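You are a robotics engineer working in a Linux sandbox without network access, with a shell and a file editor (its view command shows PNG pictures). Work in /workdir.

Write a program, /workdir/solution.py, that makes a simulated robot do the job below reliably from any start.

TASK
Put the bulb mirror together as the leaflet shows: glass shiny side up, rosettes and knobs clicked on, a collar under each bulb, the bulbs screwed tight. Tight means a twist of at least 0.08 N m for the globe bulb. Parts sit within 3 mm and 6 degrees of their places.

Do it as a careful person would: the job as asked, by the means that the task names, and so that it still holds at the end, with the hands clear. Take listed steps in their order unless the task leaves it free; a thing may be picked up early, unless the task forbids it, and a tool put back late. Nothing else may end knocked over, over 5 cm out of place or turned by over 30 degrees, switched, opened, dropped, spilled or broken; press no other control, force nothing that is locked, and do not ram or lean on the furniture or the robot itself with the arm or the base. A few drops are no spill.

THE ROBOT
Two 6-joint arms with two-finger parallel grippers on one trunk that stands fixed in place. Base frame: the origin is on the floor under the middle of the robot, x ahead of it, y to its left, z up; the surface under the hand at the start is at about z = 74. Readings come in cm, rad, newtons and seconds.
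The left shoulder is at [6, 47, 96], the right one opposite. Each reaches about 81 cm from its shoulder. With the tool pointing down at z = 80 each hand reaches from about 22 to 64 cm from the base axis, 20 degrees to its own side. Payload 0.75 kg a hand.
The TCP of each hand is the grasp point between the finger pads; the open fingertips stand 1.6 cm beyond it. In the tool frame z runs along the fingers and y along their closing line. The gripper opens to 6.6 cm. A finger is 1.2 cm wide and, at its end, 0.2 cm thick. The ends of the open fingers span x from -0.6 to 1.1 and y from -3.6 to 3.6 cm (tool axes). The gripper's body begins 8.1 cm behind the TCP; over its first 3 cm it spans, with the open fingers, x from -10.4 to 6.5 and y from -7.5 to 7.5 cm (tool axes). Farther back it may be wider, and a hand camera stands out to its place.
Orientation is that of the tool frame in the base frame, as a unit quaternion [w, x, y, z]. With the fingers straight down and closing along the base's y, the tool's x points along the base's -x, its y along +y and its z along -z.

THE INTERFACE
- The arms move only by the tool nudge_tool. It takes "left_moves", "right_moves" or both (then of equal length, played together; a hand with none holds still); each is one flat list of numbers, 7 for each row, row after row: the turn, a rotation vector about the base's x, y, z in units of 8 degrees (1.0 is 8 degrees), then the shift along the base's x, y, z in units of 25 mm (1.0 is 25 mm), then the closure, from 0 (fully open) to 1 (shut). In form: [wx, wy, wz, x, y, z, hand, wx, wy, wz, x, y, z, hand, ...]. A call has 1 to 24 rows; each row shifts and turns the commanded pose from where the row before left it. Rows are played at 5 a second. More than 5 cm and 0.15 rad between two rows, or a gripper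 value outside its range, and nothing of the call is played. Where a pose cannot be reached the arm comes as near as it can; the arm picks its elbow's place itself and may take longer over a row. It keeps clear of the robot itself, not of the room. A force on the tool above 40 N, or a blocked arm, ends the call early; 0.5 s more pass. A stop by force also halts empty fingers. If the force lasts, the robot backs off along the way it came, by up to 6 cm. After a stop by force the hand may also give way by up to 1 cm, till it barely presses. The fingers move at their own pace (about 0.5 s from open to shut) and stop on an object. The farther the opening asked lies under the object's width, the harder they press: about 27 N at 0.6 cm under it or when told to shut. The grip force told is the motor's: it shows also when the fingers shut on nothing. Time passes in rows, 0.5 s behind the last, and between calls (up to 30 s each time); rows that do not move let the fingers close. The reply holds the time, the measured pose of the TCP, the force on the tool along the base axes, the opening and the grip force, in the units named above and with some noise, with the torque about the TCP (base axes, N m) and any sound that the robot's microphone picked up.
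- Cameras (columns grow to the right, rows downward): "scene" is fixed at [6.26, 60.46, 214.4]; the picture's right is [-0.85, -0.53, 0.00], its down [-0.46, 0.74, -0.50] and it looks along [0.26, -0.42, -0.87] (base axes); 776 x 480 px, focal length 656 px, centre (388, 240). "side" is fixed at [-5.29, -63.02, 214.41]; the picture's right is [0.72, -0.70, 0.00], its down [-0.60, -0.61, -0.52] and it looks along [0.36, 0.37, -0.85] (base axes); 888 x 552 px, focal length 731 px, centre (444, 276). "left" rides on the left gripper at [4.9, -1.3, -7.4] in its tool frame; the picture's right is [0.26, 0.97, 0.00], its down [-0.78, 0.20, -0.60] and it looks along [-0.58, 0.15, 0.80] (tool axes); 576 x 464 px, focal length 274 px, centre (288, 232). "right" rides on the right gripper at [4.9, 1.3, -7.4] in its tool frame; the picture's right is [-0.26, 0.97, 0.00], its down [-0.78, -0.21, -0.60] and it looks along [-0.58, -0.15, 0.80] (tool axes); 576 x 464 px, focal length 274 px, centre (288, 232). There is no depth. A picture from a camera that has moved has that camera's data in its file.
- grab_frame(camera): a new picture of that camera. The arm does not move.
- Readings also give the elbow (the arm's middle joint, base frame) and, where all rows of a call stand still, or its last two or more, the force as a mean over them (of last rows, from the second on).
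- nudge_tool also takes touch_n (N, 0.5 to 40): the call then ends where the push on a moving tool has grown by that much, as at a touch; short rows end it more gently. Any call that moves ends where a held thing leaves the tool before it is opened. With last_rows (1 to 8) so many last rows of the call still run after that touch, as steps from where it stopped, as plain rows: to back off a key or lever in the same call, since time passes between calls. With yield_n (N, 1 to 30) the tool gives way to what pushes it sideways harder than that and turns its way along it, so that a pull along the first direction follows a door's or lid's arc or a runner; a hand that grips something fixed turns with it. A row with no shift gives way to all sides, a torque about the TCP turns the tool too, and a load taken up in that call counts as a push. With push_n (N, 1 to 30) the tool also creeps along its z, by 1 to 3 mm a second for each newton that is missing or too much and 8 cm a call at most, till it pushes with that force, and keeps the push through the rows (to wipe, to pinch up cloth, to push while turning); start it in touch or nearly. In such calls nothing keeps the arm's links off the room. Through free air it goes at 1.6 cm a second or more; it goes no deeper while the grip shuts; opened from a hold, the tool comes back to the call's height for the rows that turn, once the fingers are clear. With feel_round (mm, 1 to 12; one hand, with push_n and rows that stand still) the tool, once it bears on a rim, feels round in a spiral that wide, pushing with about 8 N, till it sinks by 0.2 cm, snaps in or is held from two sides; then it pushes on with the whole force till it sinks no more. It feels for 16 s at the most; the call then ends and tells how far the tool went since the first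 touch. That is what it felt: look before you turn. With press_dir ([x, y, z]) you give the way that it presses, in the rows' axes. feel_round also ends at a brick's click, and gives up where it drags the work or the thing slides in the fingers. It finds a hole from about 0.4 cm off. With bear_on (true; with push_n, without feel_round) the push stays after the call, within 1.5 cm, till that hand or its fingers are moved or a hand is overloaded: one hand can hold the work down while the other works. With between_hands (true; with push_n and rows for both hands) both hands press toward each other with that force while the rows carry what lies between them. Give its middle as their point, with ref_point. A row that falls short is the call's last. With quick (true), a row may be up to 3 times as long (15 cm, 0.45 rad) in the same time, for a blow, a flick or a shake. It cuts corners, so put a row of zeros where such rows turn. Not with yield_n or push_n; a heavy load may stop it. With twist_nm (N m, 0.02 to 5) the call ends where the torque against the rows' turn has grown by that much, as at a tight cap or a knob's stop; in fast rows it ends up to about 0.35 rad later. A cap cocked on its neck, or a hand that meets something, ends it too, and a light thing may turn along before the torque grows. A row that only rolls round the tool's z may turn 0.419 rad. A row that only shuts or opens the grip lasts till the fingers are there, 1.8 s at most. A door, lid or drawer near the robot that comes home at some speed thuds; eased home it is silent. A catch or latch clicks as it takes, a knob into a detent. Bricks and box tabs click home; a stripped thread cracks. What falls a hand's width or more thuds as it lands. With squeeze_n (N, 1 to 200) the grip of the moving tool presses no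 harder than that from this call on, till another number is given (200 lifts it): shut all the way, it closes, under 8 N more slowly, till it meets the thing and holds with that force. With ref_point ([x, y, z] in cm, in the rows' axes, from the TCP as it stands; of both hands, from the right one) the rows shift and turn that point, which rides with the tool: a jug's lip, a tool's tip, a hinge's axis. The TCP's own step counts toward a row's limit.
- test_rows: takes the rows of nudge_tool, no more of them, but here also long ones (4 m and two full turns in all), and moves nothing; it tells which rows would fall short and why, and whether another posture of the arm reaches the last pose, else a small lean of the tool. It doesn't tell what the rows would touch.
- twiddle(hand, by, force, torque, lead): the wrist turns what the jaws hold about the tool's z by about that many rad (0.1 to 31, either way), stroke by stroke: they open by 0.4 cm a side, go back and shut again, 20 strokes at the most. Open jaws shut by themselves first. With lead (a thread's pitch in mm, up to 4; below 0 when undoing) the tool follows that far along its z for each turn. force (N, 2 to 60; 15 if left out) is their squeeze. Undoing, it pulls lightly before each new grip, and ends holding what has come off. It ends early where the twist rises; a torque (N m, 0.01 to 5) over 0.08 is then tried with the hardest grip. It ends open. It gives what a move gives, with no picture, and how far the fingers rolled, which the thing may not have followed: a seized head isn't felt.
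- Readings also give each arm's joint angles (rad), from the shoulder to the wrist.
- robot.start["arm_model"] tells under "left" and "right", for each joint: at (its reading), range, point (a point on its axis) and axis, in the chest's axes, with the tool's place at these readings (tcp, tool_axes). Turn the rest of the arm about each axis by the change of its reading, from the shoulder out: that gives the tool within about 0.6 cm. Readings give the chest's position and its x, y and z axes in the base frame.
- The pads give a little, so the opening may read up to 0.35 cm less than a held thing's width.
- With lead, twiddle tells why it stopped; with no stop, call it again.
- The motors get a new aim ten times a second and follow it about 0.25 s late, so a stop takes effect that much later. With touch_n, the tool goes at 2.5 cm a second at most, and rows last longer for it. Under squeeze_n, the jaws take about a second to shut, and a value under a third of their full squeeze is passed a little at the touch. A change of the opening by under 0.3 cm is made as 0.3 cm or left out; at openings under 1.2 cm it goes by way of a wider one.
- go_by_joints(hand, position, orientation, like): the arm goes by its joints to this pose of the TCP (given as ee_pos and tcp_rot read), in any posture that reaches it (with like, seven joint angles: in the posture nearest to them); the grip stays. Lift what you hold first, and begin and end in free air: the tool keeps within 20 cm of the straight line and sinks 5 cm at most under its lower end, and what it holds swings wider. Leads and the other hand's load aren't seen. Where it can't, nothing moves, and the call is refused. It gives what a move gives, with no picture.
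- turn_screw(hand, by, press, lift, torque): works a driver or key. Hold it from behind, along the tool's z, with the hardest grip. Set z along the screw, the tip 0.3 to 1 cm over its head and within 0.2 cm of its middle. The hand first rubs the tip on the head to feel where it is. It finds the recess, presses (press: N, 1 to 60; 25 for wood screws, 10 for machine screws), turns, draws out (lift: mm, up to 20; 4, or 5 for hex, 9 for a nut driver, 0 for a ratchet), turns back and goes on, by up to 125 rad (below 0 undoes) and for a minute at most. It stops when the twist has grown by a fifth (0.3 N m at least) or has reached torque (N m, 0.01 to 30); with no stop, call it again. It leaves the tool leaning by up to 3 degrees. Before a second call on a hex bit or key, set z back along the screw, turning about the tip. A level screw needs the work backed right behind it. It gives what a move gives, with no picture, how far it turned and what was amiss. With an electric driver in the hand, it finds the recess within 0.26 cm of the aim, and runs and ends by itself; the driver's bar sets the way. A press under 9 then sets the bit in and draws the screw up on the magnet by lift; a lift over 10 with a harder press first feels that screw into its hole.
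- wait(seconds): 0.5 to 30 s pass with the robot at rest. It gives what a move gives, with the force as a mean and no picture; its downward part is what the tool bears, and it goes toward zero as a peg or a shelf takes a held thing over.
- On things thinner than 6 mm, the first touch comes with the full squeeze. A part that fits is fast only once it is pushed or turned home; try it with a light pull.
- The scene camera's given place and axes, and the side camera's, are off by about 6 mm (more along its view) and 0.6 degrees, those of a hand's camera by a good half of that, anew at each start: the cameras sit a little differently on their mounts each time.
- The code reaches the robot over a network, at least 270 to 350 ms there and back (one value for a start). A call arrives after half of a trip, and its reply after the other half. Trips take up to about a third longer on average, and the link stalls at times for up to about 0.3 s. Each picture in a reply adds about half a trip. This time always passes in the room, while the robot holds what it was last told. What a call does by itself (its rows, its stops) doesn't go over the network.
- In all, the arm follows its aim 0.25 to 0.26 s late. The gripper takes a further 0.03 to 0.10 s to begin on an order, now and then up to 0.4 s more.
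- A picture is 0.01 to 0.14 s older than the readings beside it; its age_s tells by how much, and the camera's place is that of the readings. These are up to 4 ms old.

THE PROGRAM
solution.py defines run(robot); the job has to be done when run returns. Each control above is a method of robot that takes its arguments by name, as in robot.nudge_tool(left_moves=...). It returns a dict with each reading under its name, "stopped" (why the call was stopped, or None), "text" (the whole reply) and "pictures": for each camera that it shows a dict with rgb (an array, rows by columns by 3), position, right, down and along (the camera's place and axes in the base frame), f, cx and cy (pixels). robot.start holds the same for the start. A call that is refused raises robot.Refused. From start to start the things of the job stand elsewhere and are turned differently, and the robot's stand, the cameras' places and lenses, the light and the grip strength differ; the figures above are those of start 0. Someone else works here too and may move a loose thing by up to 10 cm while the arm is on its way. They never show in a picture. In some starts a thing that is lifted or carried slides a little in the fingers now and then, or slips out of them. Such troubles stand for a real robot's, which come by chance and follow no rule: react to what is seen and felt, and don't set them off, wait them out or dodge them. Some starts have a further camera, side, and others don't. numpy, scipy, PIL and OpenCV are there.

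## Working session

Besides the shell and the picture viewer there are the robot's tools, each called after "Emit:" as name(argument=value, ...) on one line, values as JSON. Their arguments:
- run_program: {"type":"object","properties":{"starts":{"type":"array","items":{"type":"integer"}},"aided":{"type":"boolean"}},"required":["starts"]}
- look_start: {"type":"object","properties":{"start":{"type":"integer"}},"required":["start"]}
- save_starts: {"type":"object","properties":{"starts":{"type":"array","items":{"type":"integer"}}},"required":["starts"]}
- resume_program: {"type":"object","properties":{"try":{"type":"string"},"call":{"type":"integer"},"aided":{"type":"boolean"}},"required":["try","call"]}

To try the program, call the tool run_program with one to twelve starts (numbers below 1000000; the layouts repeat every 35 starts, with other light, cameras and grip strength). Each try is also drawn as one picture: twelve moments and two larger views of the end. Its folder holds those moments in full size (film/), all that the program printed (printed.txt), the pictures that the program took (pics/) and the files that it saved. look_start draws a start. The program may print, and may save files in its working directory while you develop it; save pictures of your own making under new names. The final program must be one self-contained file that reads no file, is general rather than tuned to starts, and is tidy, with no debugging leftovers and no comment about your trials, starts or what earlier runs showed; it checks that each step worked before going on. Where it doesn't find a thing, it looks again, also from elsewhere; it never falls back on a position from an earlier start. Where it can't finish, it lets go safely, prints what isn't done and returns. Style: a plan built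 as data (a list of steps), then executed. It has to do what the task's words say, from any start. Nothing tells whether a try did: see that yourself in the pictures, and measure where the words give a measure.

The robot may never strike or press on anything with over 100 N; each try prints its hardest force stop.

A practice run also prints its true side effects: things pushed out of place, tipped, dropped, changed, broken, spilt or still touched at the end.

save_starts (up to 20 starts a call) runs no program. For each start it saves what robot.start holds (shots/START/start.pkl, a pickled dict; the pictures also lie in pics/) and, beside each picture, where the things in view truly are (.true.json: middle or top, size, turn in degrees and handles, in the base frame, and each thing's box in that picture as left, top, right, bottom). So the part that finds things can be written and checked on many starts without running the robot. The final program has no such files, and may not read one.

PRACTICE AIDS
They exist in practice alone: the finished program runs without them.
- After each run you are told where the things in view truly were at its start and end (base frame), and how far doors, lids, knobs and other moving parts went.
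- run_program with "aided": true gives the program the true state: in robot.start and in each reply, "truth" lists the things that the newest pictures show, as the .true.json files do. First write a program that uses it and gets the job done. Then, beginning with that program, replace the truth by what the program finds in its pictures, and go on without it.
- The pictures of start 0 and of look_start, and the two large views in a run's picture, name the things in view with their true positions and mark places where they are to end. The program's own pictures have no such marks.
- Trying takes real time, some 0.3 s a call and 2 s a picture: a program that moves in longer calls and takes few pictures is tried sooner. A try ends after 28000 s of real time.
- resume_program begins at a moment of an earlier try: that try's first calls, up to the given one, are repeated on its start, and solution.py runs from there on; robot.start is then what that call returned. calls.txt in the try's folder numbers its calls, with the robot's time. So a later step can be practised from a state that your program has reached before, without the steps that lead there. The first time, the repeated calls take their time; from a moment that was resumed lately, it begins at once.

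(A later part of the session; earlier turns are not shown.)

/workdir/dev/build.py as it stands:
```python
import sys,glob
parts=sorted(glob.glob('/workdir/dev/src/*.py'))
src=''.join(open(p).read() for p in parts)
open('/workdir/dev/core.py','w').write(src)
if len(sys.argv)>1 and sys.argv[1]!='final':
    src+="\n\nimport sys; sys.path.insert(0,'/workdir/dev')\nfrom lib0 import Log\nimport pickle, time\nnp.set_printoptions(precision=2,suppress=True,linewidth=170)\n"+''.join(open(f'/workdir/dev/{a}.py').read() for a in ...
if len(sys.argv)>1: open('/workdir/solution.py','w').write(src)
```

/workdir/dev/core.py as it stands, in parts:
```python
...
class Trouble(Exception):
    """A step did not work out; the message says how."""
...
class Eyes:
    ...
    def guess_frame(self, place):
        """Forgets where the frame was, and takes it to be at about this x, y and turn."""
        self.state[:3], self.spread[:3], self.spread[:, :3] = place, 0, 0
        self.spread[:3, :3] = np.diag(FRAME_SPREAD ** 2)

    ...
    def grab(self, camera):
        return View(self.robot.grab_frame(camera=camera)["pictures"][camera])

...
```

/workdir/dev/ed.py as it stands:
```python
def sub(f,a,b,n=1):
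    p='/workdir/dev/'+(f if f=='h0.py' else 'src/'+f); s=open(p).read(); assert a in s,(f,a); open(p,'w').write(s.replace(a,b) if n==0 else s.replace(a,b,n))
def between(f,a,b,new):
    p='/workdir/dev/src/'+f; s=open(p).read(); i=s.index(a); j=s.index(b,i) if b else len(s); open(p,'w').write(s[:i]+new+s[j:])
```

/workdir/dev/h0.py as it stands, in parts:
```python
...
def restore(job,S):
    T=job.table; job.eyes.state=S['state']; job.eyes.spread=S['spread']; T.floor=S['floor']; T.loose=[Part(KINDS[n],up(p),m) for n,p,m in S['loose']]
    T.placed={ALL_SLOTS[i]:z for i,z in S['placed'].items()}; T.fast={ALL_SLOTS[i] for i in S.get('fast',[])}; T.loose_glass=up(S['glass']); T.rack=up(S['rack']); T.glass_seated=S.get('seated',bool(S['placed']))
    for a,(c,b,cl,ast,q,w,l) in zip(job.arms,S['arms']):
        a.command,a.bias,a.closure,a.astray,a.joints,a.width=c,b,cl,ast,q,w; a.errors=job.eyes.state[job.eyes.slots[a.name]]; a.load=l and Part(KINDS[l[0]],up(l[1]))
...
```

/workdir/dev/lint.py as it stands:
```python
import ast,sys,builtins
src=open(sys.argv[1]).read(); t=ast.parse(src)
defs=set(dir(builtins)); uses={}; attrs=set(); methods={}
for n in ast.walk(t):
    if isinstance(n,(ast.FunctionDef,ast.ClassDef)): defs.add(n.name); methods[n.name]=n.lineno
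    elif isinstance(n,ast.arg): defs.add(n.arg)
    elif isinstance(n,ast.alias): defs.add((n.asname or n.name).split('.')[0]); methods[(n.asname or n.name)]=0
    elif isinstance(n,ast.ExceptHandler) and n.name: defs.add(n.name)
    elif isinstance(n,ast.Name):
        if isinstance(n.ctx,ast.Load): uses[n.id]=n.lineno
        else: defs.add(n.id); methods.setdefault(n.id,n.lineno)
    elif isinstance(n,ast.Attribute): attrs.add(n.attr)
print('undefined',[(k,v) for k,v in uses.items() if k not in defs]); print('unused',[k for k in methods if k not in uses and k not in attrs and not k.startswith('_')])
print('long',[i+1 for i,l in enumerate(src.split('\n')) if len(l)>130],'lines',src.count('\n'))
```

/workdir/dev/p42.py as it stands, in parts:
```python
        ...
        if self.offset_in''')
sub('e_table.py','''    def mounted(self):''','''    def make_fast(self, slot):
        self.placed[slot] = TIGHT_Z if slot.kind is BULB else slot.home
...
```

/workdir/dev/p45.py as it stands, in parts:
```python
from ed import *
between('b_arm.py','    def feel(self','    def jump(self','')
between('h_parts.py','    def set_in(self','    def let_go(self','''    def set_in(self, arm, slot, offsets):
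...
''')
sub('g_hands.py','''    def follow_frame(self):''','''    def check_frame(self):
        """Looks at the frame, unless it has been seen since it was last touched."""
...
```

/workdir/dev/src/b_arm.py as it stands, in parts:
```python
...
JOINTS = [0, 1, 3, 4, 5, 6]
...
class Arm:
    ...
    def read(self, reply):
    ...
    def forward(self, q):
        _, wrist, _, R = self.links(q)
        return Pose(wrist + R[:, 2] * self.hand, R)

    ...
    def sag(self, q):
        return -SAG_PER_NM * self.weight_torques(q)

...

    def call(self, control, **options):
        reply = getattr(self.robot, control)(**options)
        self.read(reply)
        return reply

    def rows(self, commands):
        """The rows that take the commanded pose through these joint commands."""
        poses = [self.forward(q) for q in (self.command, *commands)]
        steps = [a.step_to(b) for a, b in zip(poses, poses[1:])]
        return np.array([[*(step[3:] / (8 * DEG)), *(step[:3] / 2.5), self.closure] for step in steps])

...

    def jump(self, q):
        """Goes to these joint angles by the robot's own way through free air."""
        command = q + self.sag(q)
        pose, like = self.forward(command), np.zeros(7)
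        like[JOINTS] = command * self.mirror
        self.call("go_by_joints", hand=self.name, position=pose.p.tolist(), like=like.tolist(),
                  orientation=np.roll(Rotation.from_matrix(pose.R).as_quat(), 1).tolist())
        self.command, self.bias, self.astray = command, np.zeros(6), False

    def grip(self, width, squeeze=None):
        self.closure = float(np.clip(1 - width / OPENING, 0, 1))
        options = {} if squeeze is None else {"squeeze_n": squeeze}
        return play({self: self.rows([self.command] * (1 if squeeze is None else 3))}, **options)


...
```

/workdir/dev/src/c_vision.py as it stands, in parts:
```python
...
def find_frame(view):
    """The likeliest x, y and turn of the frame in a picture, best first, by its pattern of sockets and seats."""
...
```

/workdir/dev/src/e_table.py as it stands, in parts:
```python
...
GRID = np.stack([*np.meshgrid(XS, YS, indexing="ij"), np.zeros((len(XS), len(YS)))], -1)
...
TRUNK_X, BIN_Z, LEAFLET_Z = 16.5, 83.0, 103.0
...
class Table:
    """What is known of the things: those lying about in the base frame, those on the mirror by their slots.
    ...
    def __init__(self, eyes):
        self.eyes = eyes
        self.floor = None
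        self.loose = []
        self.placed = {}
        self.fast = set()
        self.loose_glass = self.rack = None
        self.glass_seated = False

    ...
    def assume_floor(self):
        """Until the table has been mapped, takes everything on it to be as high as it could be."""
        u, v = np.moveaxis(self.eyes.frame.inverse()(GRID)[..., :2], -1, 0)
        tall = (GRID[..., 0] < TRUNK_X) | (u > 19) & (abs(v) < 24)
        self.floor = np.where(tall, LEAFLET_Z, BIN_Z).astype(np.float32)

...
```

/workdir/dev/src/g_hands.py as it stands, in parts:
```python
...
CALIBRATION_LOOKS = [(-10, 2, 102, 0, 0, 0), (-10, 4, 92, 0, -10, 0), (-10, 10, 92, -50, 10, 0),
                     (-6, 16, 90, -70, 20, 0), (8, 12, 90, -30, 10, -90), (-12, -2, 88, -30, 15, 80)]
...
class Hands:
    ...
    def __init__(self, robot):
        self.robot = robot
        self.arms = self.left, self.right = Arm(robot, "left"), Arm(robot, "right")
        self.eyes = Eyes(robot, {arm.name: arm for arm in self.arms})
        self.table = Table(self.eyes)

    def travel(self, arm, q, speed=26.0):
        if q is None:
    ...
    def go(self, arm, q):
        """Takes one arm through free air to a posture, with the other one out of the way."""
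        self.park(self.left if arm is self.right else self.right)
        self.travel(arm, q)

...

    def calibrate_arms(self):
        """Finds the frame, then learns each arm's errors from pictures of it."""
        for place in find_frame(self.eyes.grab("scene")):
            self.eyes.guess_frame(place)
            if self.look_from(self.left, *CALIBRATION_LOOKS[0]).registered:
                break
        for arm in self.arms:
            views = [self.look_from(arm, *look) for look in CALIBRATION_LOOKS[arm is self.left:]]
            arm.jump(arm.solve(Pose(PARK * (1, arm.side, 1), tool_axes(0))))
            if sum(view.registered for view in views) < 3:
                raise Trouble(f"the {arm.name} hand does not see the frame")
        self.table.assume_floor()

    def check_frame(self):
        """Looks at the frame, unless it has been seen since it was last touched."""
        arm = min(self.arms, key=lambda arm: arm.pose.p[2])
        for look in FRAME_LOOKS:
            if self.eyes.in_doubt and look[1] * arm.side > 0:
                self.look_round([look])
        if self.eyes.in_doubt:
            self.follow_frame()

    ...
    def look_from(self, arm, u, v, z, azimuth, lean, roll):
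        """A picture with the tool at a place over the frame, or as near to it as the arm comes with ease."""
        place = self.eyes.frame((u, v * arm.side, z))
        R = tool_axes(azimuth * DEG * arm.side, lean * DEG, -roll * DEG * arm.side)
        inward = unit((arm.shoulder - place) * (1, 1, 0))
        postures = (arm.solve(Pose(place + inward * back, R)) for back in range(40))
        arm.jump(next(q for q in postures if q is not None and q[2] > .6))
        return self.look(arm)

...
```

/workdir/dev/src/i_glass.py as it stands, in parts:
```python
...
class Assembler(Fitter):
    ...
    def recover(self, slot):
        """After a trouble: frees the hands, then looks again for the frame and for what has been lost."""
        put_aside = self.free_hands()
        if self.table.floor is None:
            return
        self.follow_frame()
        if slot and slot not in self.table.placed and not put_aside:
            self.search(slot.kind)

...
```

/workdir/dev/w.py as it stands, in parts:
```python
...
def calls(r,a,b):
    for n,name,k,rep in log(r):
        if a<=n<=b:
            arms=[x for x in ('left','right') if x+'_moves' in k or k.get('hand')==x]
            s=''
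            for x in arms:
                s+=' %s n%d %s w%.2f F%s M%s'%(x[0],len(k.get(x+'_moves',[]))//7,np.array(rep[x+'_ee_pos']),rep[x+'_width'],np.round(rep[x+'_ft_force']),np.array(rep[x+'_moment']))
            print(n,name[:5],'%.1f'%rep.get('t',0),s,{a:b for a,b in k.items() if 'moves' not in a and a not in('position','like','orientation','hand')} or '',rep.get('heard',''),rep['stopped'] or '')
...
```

```bash
cd /workdir/dev; cat > p47.py <<'E'
from ed import *
between('b_arm.py','    def jump(self','    def grip(self','''    def jump(self, q):
        """Goes to these joint angles by the robot's own way through free air, if it finds one."""
        command = q + self.sag(q)
        pose, like = self.forward(command), np.zeros(7)
        like[JOINTS] = command * self.mirror
        turn = np.roll(Rotation.from_matrix(pose.R).as_quat(), 1)
        with suppress(self.robot.Refused):
            self.read(self.robot.go_by_joints(hand=self.name, position=pose.p.tolist(), orientation=turn.tolist(),
                                              like=like.tolist()))
            self.command, self.bias, self.astray = command, np.zeros(6), False

''')
between('b_arm.py','    def call(self','    def rows(self','')
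between('g_hands.py','    def calibrate_arms(self','    def check_frame(self','''    def calibrate_arms(self):
        """Finds the frame, then learns each arm's errors from pictures of it."""
        for place in find_frame(self.eyes.grab("scene")):
            self.eyes.guess_frame(place)
            self.table.assume_floor()
            if self.look_from(self.left, *CALIBRATION_LOOKS[0]).registered:
                break
        for arm in self.arms:
            views = [self.look_from(arm, *look) for look in CALIBRATION_LOOKS[arm is self.left:]]
            if sum(view.registered for view in views) < 3:
                raise Trouble(f"the {arm.name} hand does not see the frame")
        self.calibrated = True

''')
sub('g_hands.py','''        arm.jump(next(q for q in postures if q is not None and q[2] > .6))''','''        self.go(arm, next((q for q in postures if q is not None and q[2] > .6), None))''')
sub('g_hands.py','''        self.table = Table(self.eyes)
''','''        self.table = Table(self.eyes)
        self.calibrated = False
''')
sub('i_glass.py','''        if self.table.floor is None:
            return''','''        if not self.calibrated:
            return''')
sub('e_table.py','''        self.floor = None
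''','''        self.floor = np.full(GRID.shape[:2], BIN_Z, np.float32)
''')
E
PYTHONPATH=. python3 p47.py; sed -i "s/    T=job.table; job.eyes.state=S\['state'\]; job.eyes.spread/    job.calibrated=True; T=job.table; job.eyes.state=S['state']; job.eyes.spread/" h0.py; grep -n "\.call(" src/*; grep -n "def find_frame" -A42 src/c_vision.py; tail -12 /workdir/runs/040_start53/detail.txt; python3 -c "
from w import *
calls('40_53',1003,1014)"
```

```text
260:def find_frame(view):
261-    """The likeliest x, y and turn of the frame in a picture, best first, by its pattern of sockets and seats."""
262-    cell = .3
263-    xs, ys = np.arange(10, 90, cell), np.arange(-55, 55, cell)
264-    top, seen = view.from_above(view.white, SEAT_Z, xs, ys)
265-    spots = cv2.morphologyEx(top, cv2.MORPH_TOPHAT, disc(2.7 / cell))
266-    spots = (ramp(spots, 15, 70) * seen).astype(np.float32)
267-    us, vs = np.arange(-16, 16, cell), np.arange(-20, 20, cell)
268-    grid = np.stack(np.meshgrid(us, vs, indexing="ij"), -1)
269-    found = []
270-    for turn in np.arange(-20, 21, 2) * DEG:
271-        local = grid @ rot_z(turn)[:2, :2]
272-        u, v = local[..., 0], abs(local[..., 1])
273-        marks = (abs(abs(u - GLASS_U) - 8.9) < 1.7) & (abs(v - 8.9) < 1.7)
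274-        for at in SOCKETS[::2]:
275-            marks |= np.hypot(u - at[0], v - at[1]) < 1.4
276-        plate = (abs(u) < PLATE_HALF[0] - 1) & (v < PLATE_HALF[1] - 1)
277-        pattern = cv2.GaussianBlur(((marks - .2) * plate).astype(np.float32), (0, 0), 1.5)
278-        scores = cv2.matchTemplate(spots, pattern, cv2.TM_CCORR)
279-        peaks = np.argwhere(scores >= cv2.dilate(scores, np.ones((25, 25))))
280-        found += [(scores[i, j], np.array([xs[i] - us[0], ys[j] - vs[0], turn])) for i, j in peaks]
281-    places = []
282-    for _, place in sorted(found, key=lambda entry: -entry[0]):
283-        if len(places) < 3 and all(norm(place[:2] - other[:2]) > 4 for other in places):
284-            places.append(place)
285-    return places
286-
287-
288-def catch_frame(view, camera, spread, reach):
289-    """A first step for a camera (in the frame's axes) whose pose is only roughly known."""
290-    shades = band_pass(view.white, 1.5, 7) * ~view.hidden
291-    margin = int(reach) + 40
292-    shades = np.pad(shades, margin)
293-    points, choices = [], []
294-    for solids in FRAME_MARKS:
295-        point = np.vstack(solids).mean(0)
296-        pixel, depth = view.project(point, camera)
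297-        if depth < 5 or not view.usable(pixel):
298-            continue
299-        canvas = np.zeros((view.height, view.width), np.float32)
300-        for solid in solids:
301-            view.paint(canvas, solid, 1.0, camera)
302-        x, y = pixel.round().astype(int) + margin
  hop left [30.  54.9 75.8] m0.93 lean -5 tw 0 open 4.0 -> goal cost 0.1 @969
   m0.93   again [-0.2 -0.7  0.2] 0 
   load 0.79 [0.28 0.01 1.27] lean -9 y -0  
   load 0.73 [0.27 0.02 1.2 ] lean -4 y 0 reg 
   load 0.79 [0.3  0.01 1.16] lean -4 y 0 reg 
   in h[ 1 -2 18]  d[ 0  1 10]  L[ 0  0 10]  L[1 0 9]  L[1 1 3]  L[1 1 2]  L[1 1 1]  L[1 1 1]  L[1 1 1]  F 15.9 
   load 0.82 [0.23 0.02 1.03] lean -4 y -0 reg 
   at orange knob m0.92 [-0.4  1.5  3.9] +
  regs --++++ cpu 2
#35 call 999 t 2202 click on the orange knob at (-12.0, -4.5)
#end call 1012
>>> left [] cpu 121
1003 nudge 2209.1  l n1 [29.65 11.29 81.1 ] w0.00 F[-2.  3.  0.] M[-0.02  0.02 -0.01]   
1004 nudge 2210.4  l n2 [29.68 11.2  81.15] w0.00 F[-1.  1. -1.] M[-0.03  0.03  0.04]   
1005 nudge 2211.6  l n2 [29.74 11.19 80.72] w0.00 F[-3.  4.  5.] M[-0.01  0.01 -0.02]   
1006 nudge 2212.9  l n2 [29.75 11.18 80.71] w0.00 F[-4.  5. 10.] M[ 0.02  0.   -0.02]   
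1007 nudge 2214.2  l n2 [29.75 11.19 80.7 ] w0.00 F[-2.  4. 14.] M[ 0.    0.04 -0.02]   
1008 nudge 2215.4  l n2 [29.72 11.2  80.62] w0.00 F[-3.  4. 17.] M[ 0.05  0.08 -0.03]  snap 
1009 nudge 2216.7  l n2 [29.7  11.2  80.61] w0.00 F[-0. -2.  0.] M[ 0.02 -0.01 -0.01]   
1010 nudge 2218.2  l n3 [29.7  11.21 80.62] w0.00 F[ 0. -2. -0.] M[-0.02  0.   -0.01] {'squeeze_n': 200}  
1011 nudge 2220.2  l n6 [29.74 11.17 85.67] w0.00 F[-0. -0. -2.] M[ 0.   -0.07 -0.04]   
1012 nudge 2221.7  l n1 [29.76 11.16 85.76] w6.60 F[ 0.  1. -2.] M[-0.06 -0.02 -0.04]   
1013 nudge 2223.0  l n2 [29.76 11.15 85.8 ] w6.60 F[-0.  1. -0.] M[ 0.   -0.04 -0.02]   
1014 nudge 2224.4  l n3 [29.77 11.13 85.81] w6.60 F[-1.  1. -0.] M[-0.05  0.    0.02] {'squeeze_n': 200}  
```

```bash
cd /workdir/dev; python3 build.py; python3 lint.py core.py; python3 build.py h0
```

```text
undefined []
unused ['run', 'on_level']
long [1073, 1089, 1162, 1239, 1451, 1927, 1983, 2224, 2229] lines 2501
```

Emit:
run_program(starts=[43,57,73,64,46,60], aided=true)

```text
start 43: the program ran to its end; ended at 2669 s after 1178 calls; force stops 0; side effects: none; picture: runs/041_start43/film.png
truly, at the start (base frame, cm): bulb mirror frame middle [46.6, 15.6, 76.8], turned -90.0 degrees; square looking glass middle [50.0, 46.3, 76.8], turned -89.0 degrees; bulb collar middle [39.7, -10.8, 75.9], turned -96.0 degrees; bulb collar middle [38.9, -17.3, 75.9], turned -96.0 degrees; bulb collar middle [38.2, -23.9, 75.9], turned -96.0 degrees; bulb collar middle [32.7, -10.0, 75.9], turned -96.0 degrees; bulb collar middle [32.0, -16.5, 75.9], turned -96.0 degrees; bulb collar middle [30.6, -27.0, 75.8], turned -65.0 degrees; globe bulb middle [62.5, -4.1, 75.7], turned 13.0 degrees; globe bulb middle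 [71.1, -12.1, 75.7], turned 16.0 degrees; globe bulb middle [66.2, -22.1, 75.7], turned 73.0 degrees; globe bulb middle [44.2, -6.4, 76.0], turned 113.0 degrees; globe bulb middle [47.9, -18.3, 78.6], turned -96.0 degrees; globe bulb middle [47.1, -24.9, 78.6], turned -96.0 degrees; corner rosette middle [36.7, 54.1, 75.5], turned -89.0 degrees; corner rosette middle [36.8, 48.8, 75.5], turned -89.0 degrees
truly, at the end (base frame, cm): bulb mirror frame middle [46.6, 15.5, 76.8], turned -91.0 degrees; square looking glass middle [49.0, 15.5, 78.6], turned -91.0 degrees; bulb collar middle [49.3, 30.3, 78.3], turned -97.0 degrees; bulb collar middle [48.9, 0.7, 78.3], turned -37.0 degrees; bulb collar middle [40.8, 30.4, 78.3], turned -86.0 degrees; bulb collar middle [57.8, 30.2, 78.3], turned -67.0 degrees; bulb collar middle [57.4, 0.5, 78.3], turned 23.0 degrees; bulb collar middle [40.3, 0.8, 78.3], turned -176.0 degrees; globe bulb middle [40.3, 0.8, 81.3], turned 64.0 degrees; globe bulb middle [40.8, 30.4, 81.3], turned 106.0 degrees; globe bulb middle [49.3, 30.3, 81.3], turned -165.0 degrees; globe bulb middle [48.8, 0.7, 81.3], turned 108.0 degrees; globe bulb middle [57.8, 30.2, 81.3], turned -9.0 degrees; globe bulb middle [57.3, 0.6, 81.3], turned 4.0 degrees; corner rosette middle [59.3, 25.4, 79.5], turned 120.0 degrees; corner rosette middle [59.0, 5.3, 79.5], turned -20.0 degrees
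@167 set the rosette at (12.6, -10.1): the rosette is no longer where it was
@1125 set the orange knob at (-12.0, -4.5): the orange knob is not at its place
@1178 left [] cpu 135

start 57: the program ran to its end; ended at 2366 s after 1103 calls; force stops 0; side effects: none; picture: runs/041_start57/film.png
truly, at the start (base frame, cm): bulb mirror frame middle [48.2, 9.7, 76.8], turned -92.0 degrees; square looking glass middle [58.3, 42.6, 76.8], turned -87.0 degrees; bulb collar middle [45.6, -14.8, 75.9], turned -90.0 degrees; bulb collar middle [45.6, -21.4, 75.9], turned -90.0 degrees; bulb collar middle [45.6, -28.0, 75.9], turned -90.0 degrees; bulb collar middle [35.3, -14.0, 75.9], turned -112.0 degrees; bulb collar middle [38.6, -21.4, 75.9], turned -90.0 degrees; bulb collar middle [38.9, -30.3, 75.9], turned -84.0 degrees; globe bulb middle [66.8, -16.1, 75.7], turned -98.0 degrees; globe bulb middle [71.9, -31.9, 75.7], turned 14.0 degrees; globe bulb middle [74.4, -20.4, 75.7], turned -60.0 degrees; globe bulb middle [54.6, -14.8, 78.6], turned -90.0 degrees; globe bulb middle [54.6, -21.4, 78.6], turned -90.0 degrees; globe bulb middle [52.1, -35.6, 75.7], turned 128.0 degrees; corner rosette middle [36.4, 48.9, 75.3], turned 11.0 degrees; corner rosette middle [45.1, 44.5, 75.5], turned -87.0 degrees
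truly, at the end (base frame, cm): bulb mirror frame middle [48.0, 9.6, 76.8], turned -92.0 degrees; square looking glass middle [50.5, 9.5, 78.6], turned -92.0 degrees; bulb collar middle [58.5, -5.6, 78.3], turned -53.0 degrees; bulb collar middle [49.9, -5.3, 78.3], turned -121.0 degrees; bulb collar middle [41.5, -5.0, 78.3], turned -44.0 degrees; bulb collar middle [59.6, 24.0, 78.3], turned -104.0 degrees; bulb collar middle [51.0, 24.3, 78.3], turned -96.0 degrees; bulb collar middle [42.6, 24.5, 78.3], turned -113.0 degrees; globe bulb middle [42.5, 24.6, 81.3], turned 170.0 degrees; globe bulb middle [49.9, -5.3, 81.3], turned -135.0 degrees; globe bulb middle [41.4, -5.0, 81.3], turned -112.0 degrees; globe bulb middle [58.4, -5.6, 81.3], turned -51.0 degrees; globe bulb middle [59.5, 24.0, 81.3], turned -20.0 degrees; globe bulb middle [51.0, 24.3, 81.3], turned -31.0 degrees; corner rosette middle [40.0, -0.2, 79.5], turned -155.0 degrees; corner rosette middle [60.2, -1.0, 79.5], turned -32.0 degrees
@186 set the rosette at (-7.6, -10.1): the fingers did not close on the rosette
@1103 left [] cpu 132

start 73: the program ran to its end; ended at 2438 s after 1118 calls; force stops 0; side effects: none; picture: runs/041_start73/film.png
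truly, at the start (base frame, cm): bulb mirror frame middle [47.6, 8.6, 76.8], turned -91.0 degrees; square looking glass middle [56.9, 41.7, 76.8], turned -90.0 degrees; bulb collar middle [45.8, -15.9, 75.9], turned -90.0 degrees; bulb collar middle [45.8, -22.5, 75.9], turned -90.0 degrees; bulb collar middle [45.8, -29.1, 75.9], turned -90.0 degrees; bulb collar middle [35.2, -14.0, 75.9], turned 41.0 degrees; bulb collar middle [38.8, -22.5, 75.9], turned -90.0 degrees; bulb collar middle [33.7, -32.0, 75.6], turned 130.0 degrees; globe bulb middle [61.8, -15.9, 78.6], turned -90.0 degrees; globe bulb middle [72.1, -12.9, 75.7], turned -22.0 degrees; globe bulb middle [66.4, -34.9, 75.7], turned -61.0 degrees; globe bulb middle [54.8, -15.9, 78.6], turned -90.0 degrees; globe bulb middle [51.2, -21.0, 76.5], turned 116.0 degrees; globe bulb middle [44.2, -34.4, 75.7], turned 122.0 degrees; corner rosette middle [43.8, 49.7, 75.5], turned -90.0 degrees; corner rosette middle [43.8, 44.4, 75.5], turned -90.0 degrees
truly, at the end (base frame, cm): bulb mirror frame middle [47.3, 8.7, 76.8], turned -92.0 degrees; square looking glass middle [49.9, 8.5, 78.6], turned -92.0 degrees; bulb collar middle [57.7, -6.5, 78.3], turned -41.0 degrees; bulb collar middle [49.2, -6.1, 78.3], turned -81.0 degrees; bulb collar middle [41.9, 23.7, 78.3], turned -108.0 degrees; bulb collar middle [58.9, 23.1, 78.3], turned 44.0 degrees; bulb collar middle [50.4, 23.4, 78.3], turned -70.0 degrees; bulb collar middle [40.8, -5.9, 78.3], turned -122.0 degrees; globe bulb middle [57.7, -6.5, 81.3], turned -171.0 degrees; globe bulb middle [40.8, -5.8, 81.3], turned -68.0 degrees; globe bulb middle [41.9, 23.7, 81.3], turned -143.0 degrees; globe bulb middle [58.9, 23.1, 81.3], turned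 34.0 degrees; globe bulb middle [50.4, 23.4, 81.3], turned -93.0 degrees; globe bulb middle [49.2, -6.2, 81.3], turned -42.0 degrees; corner rosette middle [59.5, -1.8, 79.5], turned -141.0 degrees; corner rosette middle [40.1, 19.1, 79.5], turned -120.0 degrees
@134 set_in rosette False 
@158 set the rosette at (12.6, -10.1): the rosette cannot be set down as it is held
@929 set the bulb at (-6.0, -14.8): no bulb is within reach
@1118 left [] cpu 160

start 64: the program ran to its end; ended at 407 s after 191 calls; force stops 0; side effects: none; picture: runs/041_start64/film.png
truly, at the start (base frame, cm): bulb mirror frame middle [54.9, 9.9, 76.8], turned -86.0 degrees; square looking glass middle [60.8, 41.7, 76.8], turned -91.0 degrees; bulb collar middle [52.4, -14.8, 75.9], turned 130.0 degrees; bulb collar middle [50.8, -22.5, 75.9], turned -90.0 degrees; bulb collar middle [52.7, -33.5, 75.6], turned 134.0 degrees; bulb collar middle [45.8, -13.9, 75.9], turned -99.0 degrees; bulb collar middle [41.6, -20.7, 75.9], turned -161.0 degrees; bulb collar middle [39.9, -30.1, 75.9], turned 41.0 degrees; globe bulb middle [66.8, -15.9, 78.6], turned -90.0 degrees; globe bulb middle [68.9, -35.2, 75.7], turned 4.0 degrees; globe bulb middle [77.1, -29.9, 75.7], turned -73.0 degrees; globe bulb middle [59.8, -15.9, 78.6], turned -90.0 degrees; globe bulb middle [59.8, -22.5, 78.6], turned -90.0 degrees; globe bulb middle [59.8, -29.1, 78.6], turned -90.0 degrees; corner rosette middle [47.8, 49.8, 75.5], turned -91.0 degrees; corner rosette middle [47.7, 44.5, 75.5], turned -91.0 degrees
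truly, at the end (base frame, cm): bulb mirror frame middle [54.9, 9.9, 76.8], turned -86.0 degrees; square looking glass middle [57.5, 10.0, 78.6], turned -86.0 degrees; bulb collar middle [52.4, -14.8, 75.9], turned 130.0 degrees; bulb collar middle [50.8, -22.5, 75.9], turned -90.0 degrees; bulb collar middle [52.7, -33.5, 75.6], turned 134.0 degrees; bulb collar middle [45.8, -13.9, 75.9], turned -99.0 degrees; bulb collar middle [41.6, -20.7, 75.9], turned -161.0 degrees; bulb collar middle [39.9, -30.1, 75.9], turned 41.0 degrees; globe bulb middle [66.8, -15.9, 78.6], turned -90.0 degrees; globe bulb middle [68.9, -35.2, 75.7], turned 4.0 degrees; globe bulb middle [77.1, -29.9, 75.7], turned -73.0 degrees; globe bulb middle [59.8, -15.9, 78.6], turned -90.0 degrees; globe bulb middle [59.8, -22.5, 78.6], turned -90.0 degrees; globe bulb middle [59.8, -29.1, 78.6], turned -90.0 degrees; corner rosette middle [47.8, 49.8, 75.5], turned -91.0 degrees; corner rosette middle [47.7, 44.5, 75.5], turned -91.0 degrees
@131 set the rosette at (12.6, -10.1): no rosette is within reach
@152 set the rosette at (12.6, -10.1): no rosette is within reach
@170 set the rosette at (12.6, -10.1): no rosette is within reach
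@188 set the rosette at (12.6, -10.1): no rosette is within reach
@191 left [7, 8, 9, 10, 11, 12, 13, 14, 15, 16, 17, 18, 19, 20, 21, 22, 23, 24, 25, 26, 27, 28, 29, 30, 31, 32, 33, 34, 35] cpu 26

start 46: the program ran to its end; ended at 2949 s after 1306 calls; force stops 0; side effects: none; picture: runs/041_start46/film.png
truly, at the start (base frame, cm): bulb mirror frame middle [55.0, 4.3, 76.8], turned -90.0 degrees; square looking glass middle [60.5, 36.3, 76.8], turned -90.0 degrees; bulb collar middle [48.7, -22.4, 75.9], turned 91.0 degrees; bulb collar middle [50.0, -28.1, 75.9], turned -88.0 degrees; bulb collar middle [50.3, -34.7, 75.9], turned -88.0 degrees; bulb collar middle [42.8, -21.8, 75.9], turned -88.0 degrees; bulb collar middle [43.0, -28.4, 75.9], turned -88.0 degrees; bulb collar middle [41.8, -34.4, 75.9], turned 6.0 degrees; globe bulb middle [64.3, -31.5, 77.1], turned 129.0 degrees; globe bulb middle [73.5, -20.9, 75.7], turned 162.0 degrees; globe bulb middle [77.2, -31.8, 75.7], turned -44.0 degrees; globe bulb middle [58.8, -21.2, 78.6], turned -88.0 degrees; globe bulb middle [59.0, -27.8, 78.6], turned -88.0 degrees; globe bulb middle [59.3, -34.4, 78.6], turned -88.0 degrees; corner rosette middle [46.1, 44.8, 75.5], turned -9.0 degrees; corner rosette middle [47.4, 38.9, 75.5], turned -90.0 degrees
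truly, at the end (base frame, cm): bulb mirror frame middle [52.9, 4.9, 76.8], turned -89.0 degrees; square looking glass middle [55.4, 4.9, 78.6], turned -89.0 degrees; bulb collar middle [55.1, 19.7, 78.3], turned 172.0 degrees; bulb collar middle [63.5, 20.0, 78.3], turned -97.0 degrees; bulb collar middle [64.2, -9.6, 78.3], turned -157.0 degrees; bulb collar middle [55.8, -9.8, 78.3], turned -28.0 degrees; bulb collar middle [46.6, 19.5, 78.3], turned -127.0 degrees; bulb collar middle [47.2, -10.0, 78.3], turned 77.0 degrees; globe bulb middle [55.7, -9.8, 81.3], turned -77.0 degrees; globe bulb middle [47.2, -10.0, 81.3], turned 159.0 degrees; globe bulb middle [46.5, 19.6, 81.3], turned -12.0 degrees; globe bulb middle [64.2, -9.6, 81.3], turned -40.0 degrees; globe bulb middle [55.0, 19.8, 81.3], turned 121.0 degrees; globe bulb middle [63.5, 20.0, 81.3], turned -111.0 degrees; corner rosette middle [45.1, 14.8, 79.5], turned -47.0 degrees; corner rosette middle [65.2, 15.3, 79.5], turned -29.0 degrees
@524 screw tight the bulb at (11.0, 14.8): stopped in row 16 (left hand): the held thing left the tool; the commanded pose is now the measured one
@873 set the bulb at (2.5, -14.8): the bulb is not at its place
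@1306 left [] cpu 154

start 60: the program ran to its end; ended at 2528 s after 1154 calls; force stops 0; side effects: none; picture: runs/041_start60/film.png
truly, at the start (base frame, cm): bulb mirror frame middle [50.9, -0.8, 76.8], turned -87.0 degrees; square looking glass middle [55.5, 31.3, 76.8], turned -90.0 degrees; bulb collar middle [48.4, -26.3, 75.9], turned 164.0 degrees; bulb collar middle [45.5, -32.4, 75.9], turned -92.0 degrees; bulb collar middle [47.4, -43.4, 75.7], turned 160.0 degrees; bulb collar middle [36.3, -24.4, 75.9], turned -12.0 degrees; bulb collar middle [38.5, -32.0, 75.9], turned -92.0 degrees; bulb collar middle [34.1, -42.8, 75.6], turned 134.0 degrees; globe bulb middle [63.4, -27.7, 78.6], turned -119.0 degrees; globe bulb middle [75.1, -29.8, 75.7], turned -26.0 degrees; globe bulb middle [63.3, -47.1, 75.7], turned -94.0 degrees; globe bulb middle [54.8, -26.2, 78.6], turned -92.0 degrees; globe bulb middle [54.5, -32.7, 78.6], turned -92.0 degrees; globe bulb middle [54.2, -39.3, 78.6], turned -92.0 degrees; corner rosette middle [42.4, 39.2, 75.5], turned -90.0 degrees; corner rosette middle [42.4, 33.9, 75.5], turned -90.0 degrees
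truly, at the end (base frame, cm): bulb mirror frame middle [50.7, -0.9, 76.8], turned -87.0 degrees; square looking glass middle [53.3, -0.8, 78.6], turned -87.0 degrees; bulb collar middle [62.4, -15.1, 78.3], turned -137.0 degrees; bulb collar middle [61.0, 14.4, 78.3], turned -31.0 degrees; bulb collar middle [52.6, 14.0, 78.3], turned -110.0 degrees; bulb collar middle [54.0, -15.5, 78.3], turned -42.0 degrees; bulb collar middle [44.1, 13.5, 78.3], turned -73.0 degrees; bulb collar middle [45.5, -16.0, 78.3], turned -168.0 degrees; globe bulb middle [61.0, 14.4, 81.3], turned -78.0 degrees; globe bulb middle [44.0, 13.6, 81.3], turned -83.0 degrees; globe bulb middle [45.5, -16.0, 81.3], turned -110.0 degrees; globe bulb middle [62.5, -15.2, 81.3], turned -22.0 degrees; globe bulb middle [52.5, 14.0, 81.3], turned 138.0 degrees; globe bulb middle [54.0, -15.6, 81.3], turned -51.0 degrees; corner rosette middle [43.7, -11.4, 79.5], turned 130.0 degrees; corner rosette middle [42.7, 8.8, 79.5], turned -121.0 degrees
@203 set_in rosette False 
@883 set the bulb at (-6.0, 14.8): the right arm cannot reach [43. 13. 87.]
@1154 left [] cpu 119
```

```bash
cd /workdir/runs; show(){ grep -n -B$3 -A$4 -- "$2" $1/detail.txt | tr -s ' ' | sed 's/\[ /[/g' | cut -c1-260; echo; }; show 041_start43 "no longer" 9 6; show 041_start43 "not at its" 10 12; show 041_start57 "did not close" 8 8; show 041_start73 "set_in ros" 7 22;  show 041_start73 "within reach" 5 10
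```

```text
20- hop left [37.1 53.9 75.5] m0.98 lean -10 tw 0 open 4.2 -> goal cost 0.9 @142
21- m0.93 again [-0. -0.1 0.3] 0 truth[1 0 1] t0
22- load 0.91 [0.35 -0.02 1.08] lean -10 y 0 truth[0 1 1] t3
23- load 0.89 [0.38 -0.03 1. ] lean -10 y 0 reg truth[0 0 2] t1
24- load 0.82 [0.38 -0.03 0.98] lean -10 y 0 reg truth[0 0 2] t1
25- in h[2 0 16] d[0 1 5] L[0 0 3] c[1 0 3] L[1 0 2] F 13.9 snap
26- regs --+++ cpu 2
27-#7 call 165 t 361 set the rosette at (12.6, -10.1)
28- hop left [37.4 38. 75.5] m0.95 lean 35 tw 0 open 4.2 -> goal cost 2.1 @165
29: m0.00>>> set the rosette at (12.6, -10.1): the rosette is no longer where it was
30- search rosette ['[32.5 40.1 75.5] m0.99', '[37.3 43.3 75.5] m0.98', '[37.2 48.5 75.5] m0.96']
31- regs +++-+++- cpu 4
32-#7 call 188 t 413 set the rosette at (12.6, -10.1)
33- hop left [37.2 48.5 75.5] m0.96 lean 35 tw 0 open 4.2 -> goal cost 2.1 @188
34- m0.99 again [0. 0.1 -0.4] 0 truth[0 0 0] t0
35- load 0.87 [0.27 -0.02 1.37] lean 38 y 0 truth[1 0 -1] t4

257- regs --+++ cpu 2
258-#34 call 1096 t 2512 set the orange knob at (-12.0, -4.5)
259- hop left [30.2 51.2 75.8] m0.89 lean -5 tw 0 open 4.0 -> goal cost 0.1 @1096
260- m0.88 again [0.5 0.1 0.2] 0 
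261- load 0.76 [0.07 -0.01 0.99] lean -9 y -1 
262- load 0.74 [0.05 -0.01 0.96] lean -5 y -0 reg 
263- load 0.82 [0.04 -0.01 0.97] lean -5 y -1 reg 
264- in h[1 -2 17] d[0 -1 9] L[0 0 9] L[0 0 9] L[1 1 3] L[0 1 1] L[1 1 1] L[1 1 1] L[1 1 1] F 17.9 
265- load 0.76 [0.14 -0.03 0.86] lean -9 y -1 
266- at orange knob m0.90 [-1.9 0.2 5.3] +
267:>>> set the orange knob at (-12.0, -4.5): the orange knob is not at its place
268- closer orange knob [34.9 11. 78.2] m0.77 -> [34.9 10.9 78.2] m1.00
269- search orange knob ['[34.9 10.9 78.2] m1.00']
270- regs --++-+++-+++-++++-+ cpu 8
271-#34 call 1159 t 2631 set the orange knob at (-12.0, -4.5)
272- regs cpu 0
273-#35 call 1159 t 2631 click on the orange knob at (-12.0, -4.5)
274-#end call 1172
275->>> left [] cpu 135

36- load 0.95 [0.29 -0.01 1.07] lean 6 y 0 
37- load 0.95 [0.36 -0.02 0.98] lean 7 y -0 reg 
38- load 0.93 [0.36 -0.02 0.99] lean 7 y -0 reg 
39- in h[2 -3 17] d[0 0 8] L[-1 1 3] L[-1 1 2] L[-1 1 1] F 10.1 snap
40- regs --+++ cpu 2
41-#11 call 180 t 344 set the rosette at (-7.6, -10.1)
42- hop left [36.3 48.6 75.5] m0.86 lean 10 tw 0 open 4.2 -> goal cost 0.9 @180
43- m0.61 again [-0.1 0.5 -0.2] 0 truth[3 2 2] t27
44:>>> set the rosette at (-7.6, -10.1): the fingers did not close on the rosette
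45- search rosette ['[31.2 53.4 74.6] m0.98']
46- regs +++-+++- cpu 3
47-#11 call 207 t 400 set the rosette at (-7.6, -10.1)
48- hop left [31.2 53.4 74.6] m0.98 lean -10 tw 0 open 4.2 -> goal cost 1.0 @207
49- m0.95 again [0.4 1.6 0.2] 0 truth[2 1 0] t0
50- load 0.85 [0.39 -0.01 1.07] lean -10 y 0 truth[3 1 1] t5
51- load 0.96 [0.4 -0.02 1.27] lean -9 y 0 reg truth[-1 1 1] t1
52- load 0.95 [0.41 -0.03 1.26] lean -9 y 0 reg truth[0 1 1] t1

17-#5 call 106 t 234 set the rosette at (12.6, 10.1)
18- hop left [45.6 39.2 75.5] m1.00 lean 20 tw 0 open 4.2 -> goal cost 1.0 @106
19- m0.98 again [2.6 -1.2 0.3] 0 
20- load 0.93 [0.41 -0.03 1.3 ] lean 22 y 0 reg 
21- load 0.91 [0.44 -0.03 1.28] lean 21 y 1 reg 
22- load 0.84 [0.45 -0.02 1.27] lean 22 y 1 reg 
23- in h[2 0 15] d[2 -1 8] L[2 0 8] L[2 0 8] L[2 0 8] d[6 -2 18] h[1 -1 12] d[1 -2 8] L[1 -2 8] L[2 -2 8] d[4 -3 16] F -1.4 
24:>>> set_in rosette False 
25- load 0.91 [0.43 -0.03 1.29] lean 22 y 1 reg 
26- load 0.90 [0.43 -0.03 1.3 ] lean 22 y 1 reg 
27- load 0.87 [0.43 -0.03 1.32] lean 22 y 1 reg 
28- in h[2 -1 18] d[-1 0 4] c[1 0 1] L[1 0 1] L[0 0 0] F 17.3 snap
29- regs ++++++++ cpu 3
30-#7 call 150 t 301 set the rosette at (12.6, -10.1)
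31- hop left [44.8 49.4 75.5] m0.98 lean 45 tw 0 open 4.2 -> goal cost 5.6 @150
32- m0.97 again [-0.4 -0.8 -0.4] 0 truth[3 0 0] t0
33- load 0.58 [0.4 -0.02 1.11] lean 38 y -0 truth[3 1 1] t3
34->>> set the rosette at (12.6, -10.1): the rosette cannot be set down as it is held
35- load 0.80 [0.47 -0.03 1.33] lean 49 y -0 reg truth[-1 -1 0] t8
36- regs --++++ cpu 3
37-#7 call 178 t 356 set the rosette at (12.6, -10.1)
38- hop right [36.4 -6.2 77.9] m1.00 lean 40 tw 0 open 4.2 -> goal cost 2.5 @178
39- m0.90 again [-0.2 0.5 -0.1] 0 truth[-1 1 0] t0
40- load 0.78 [0.2 -0.03 1.41] lean 41 y -0 reg truth[-1 1 1] t2
41- load 0.79 [0.24 -0.04 1.45] lean 42 y -0 reg truth[0 -1 0] t1
42- load 0.83 [0.23 -0.06 1.49] lean 43 y -0 reg truth[0 -1 0] t2
43- in h[1 2 16] d[0 0 6] L[1 0 6] L[1 0 2] L[1 0 1] L[1 0 0] F 10.2 snap
44- regs +++++ cpu 2
45-#9 call 202 t 396 set the rosette at (-7.6, 10.1)
46- hop left [44.8 44.1 75.5] m0.96 lean 5 tw 0 open 4.2 -> goal cost 0.3 @202

234- 0.06 0.01 0.04 0.02 0.06 0.06 0.06 0.05 0.03 0.05 0.27 0.06 at globe m0.97 [-0.3 0.6 1.9] +
235- regs ++ cpu 2
236-#30 call 929 t 2006 set the bulb at (-6.0, -14.8)
237- hop None @929
238- hop None @929
239:>>> set the bulb at (-6.0, -14.8): no bulb is within reach
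240- search bulb ['[70.3 -13.4 77.1] t71 a160 m0.85']
241- regs ++-------+ cpu 16
242-#30 call 956 t 2076 set the bulb at (-6.0, -14.8)
243- hop right [70.3 -13.4 77.1] t71 a160 m0.85 lean -48 tw 20 open 5.2 -> [47.7 -26. 75.3] cost 12.2 @956
244- hop right [70.3 -13.4 77.1] t71 a160 m0.85 lean -40 tw 25 open 6.6 -> [47.7 -26. 75.3] cost 11.1 @956
245- m0.98 again [6.3 4.8 -5.5] 2 truth[-5 -2 3] t71
246- closer bulb [70.9 -12.9 76.6] t71 a159 m0.00 -> [71. -13.1 76.5] t71 a159 m1.00
247- hop None @962
248- hop right [71. -13.1 76.5] t71 a159 m1.00 lean 24 tw 45 open 6.6 -> [47.7 -26. 75.3] cost 14.9 @962
249- m0.87 again [1.8 1. -1.7] 1 truth[-3 -3 1] t71
```

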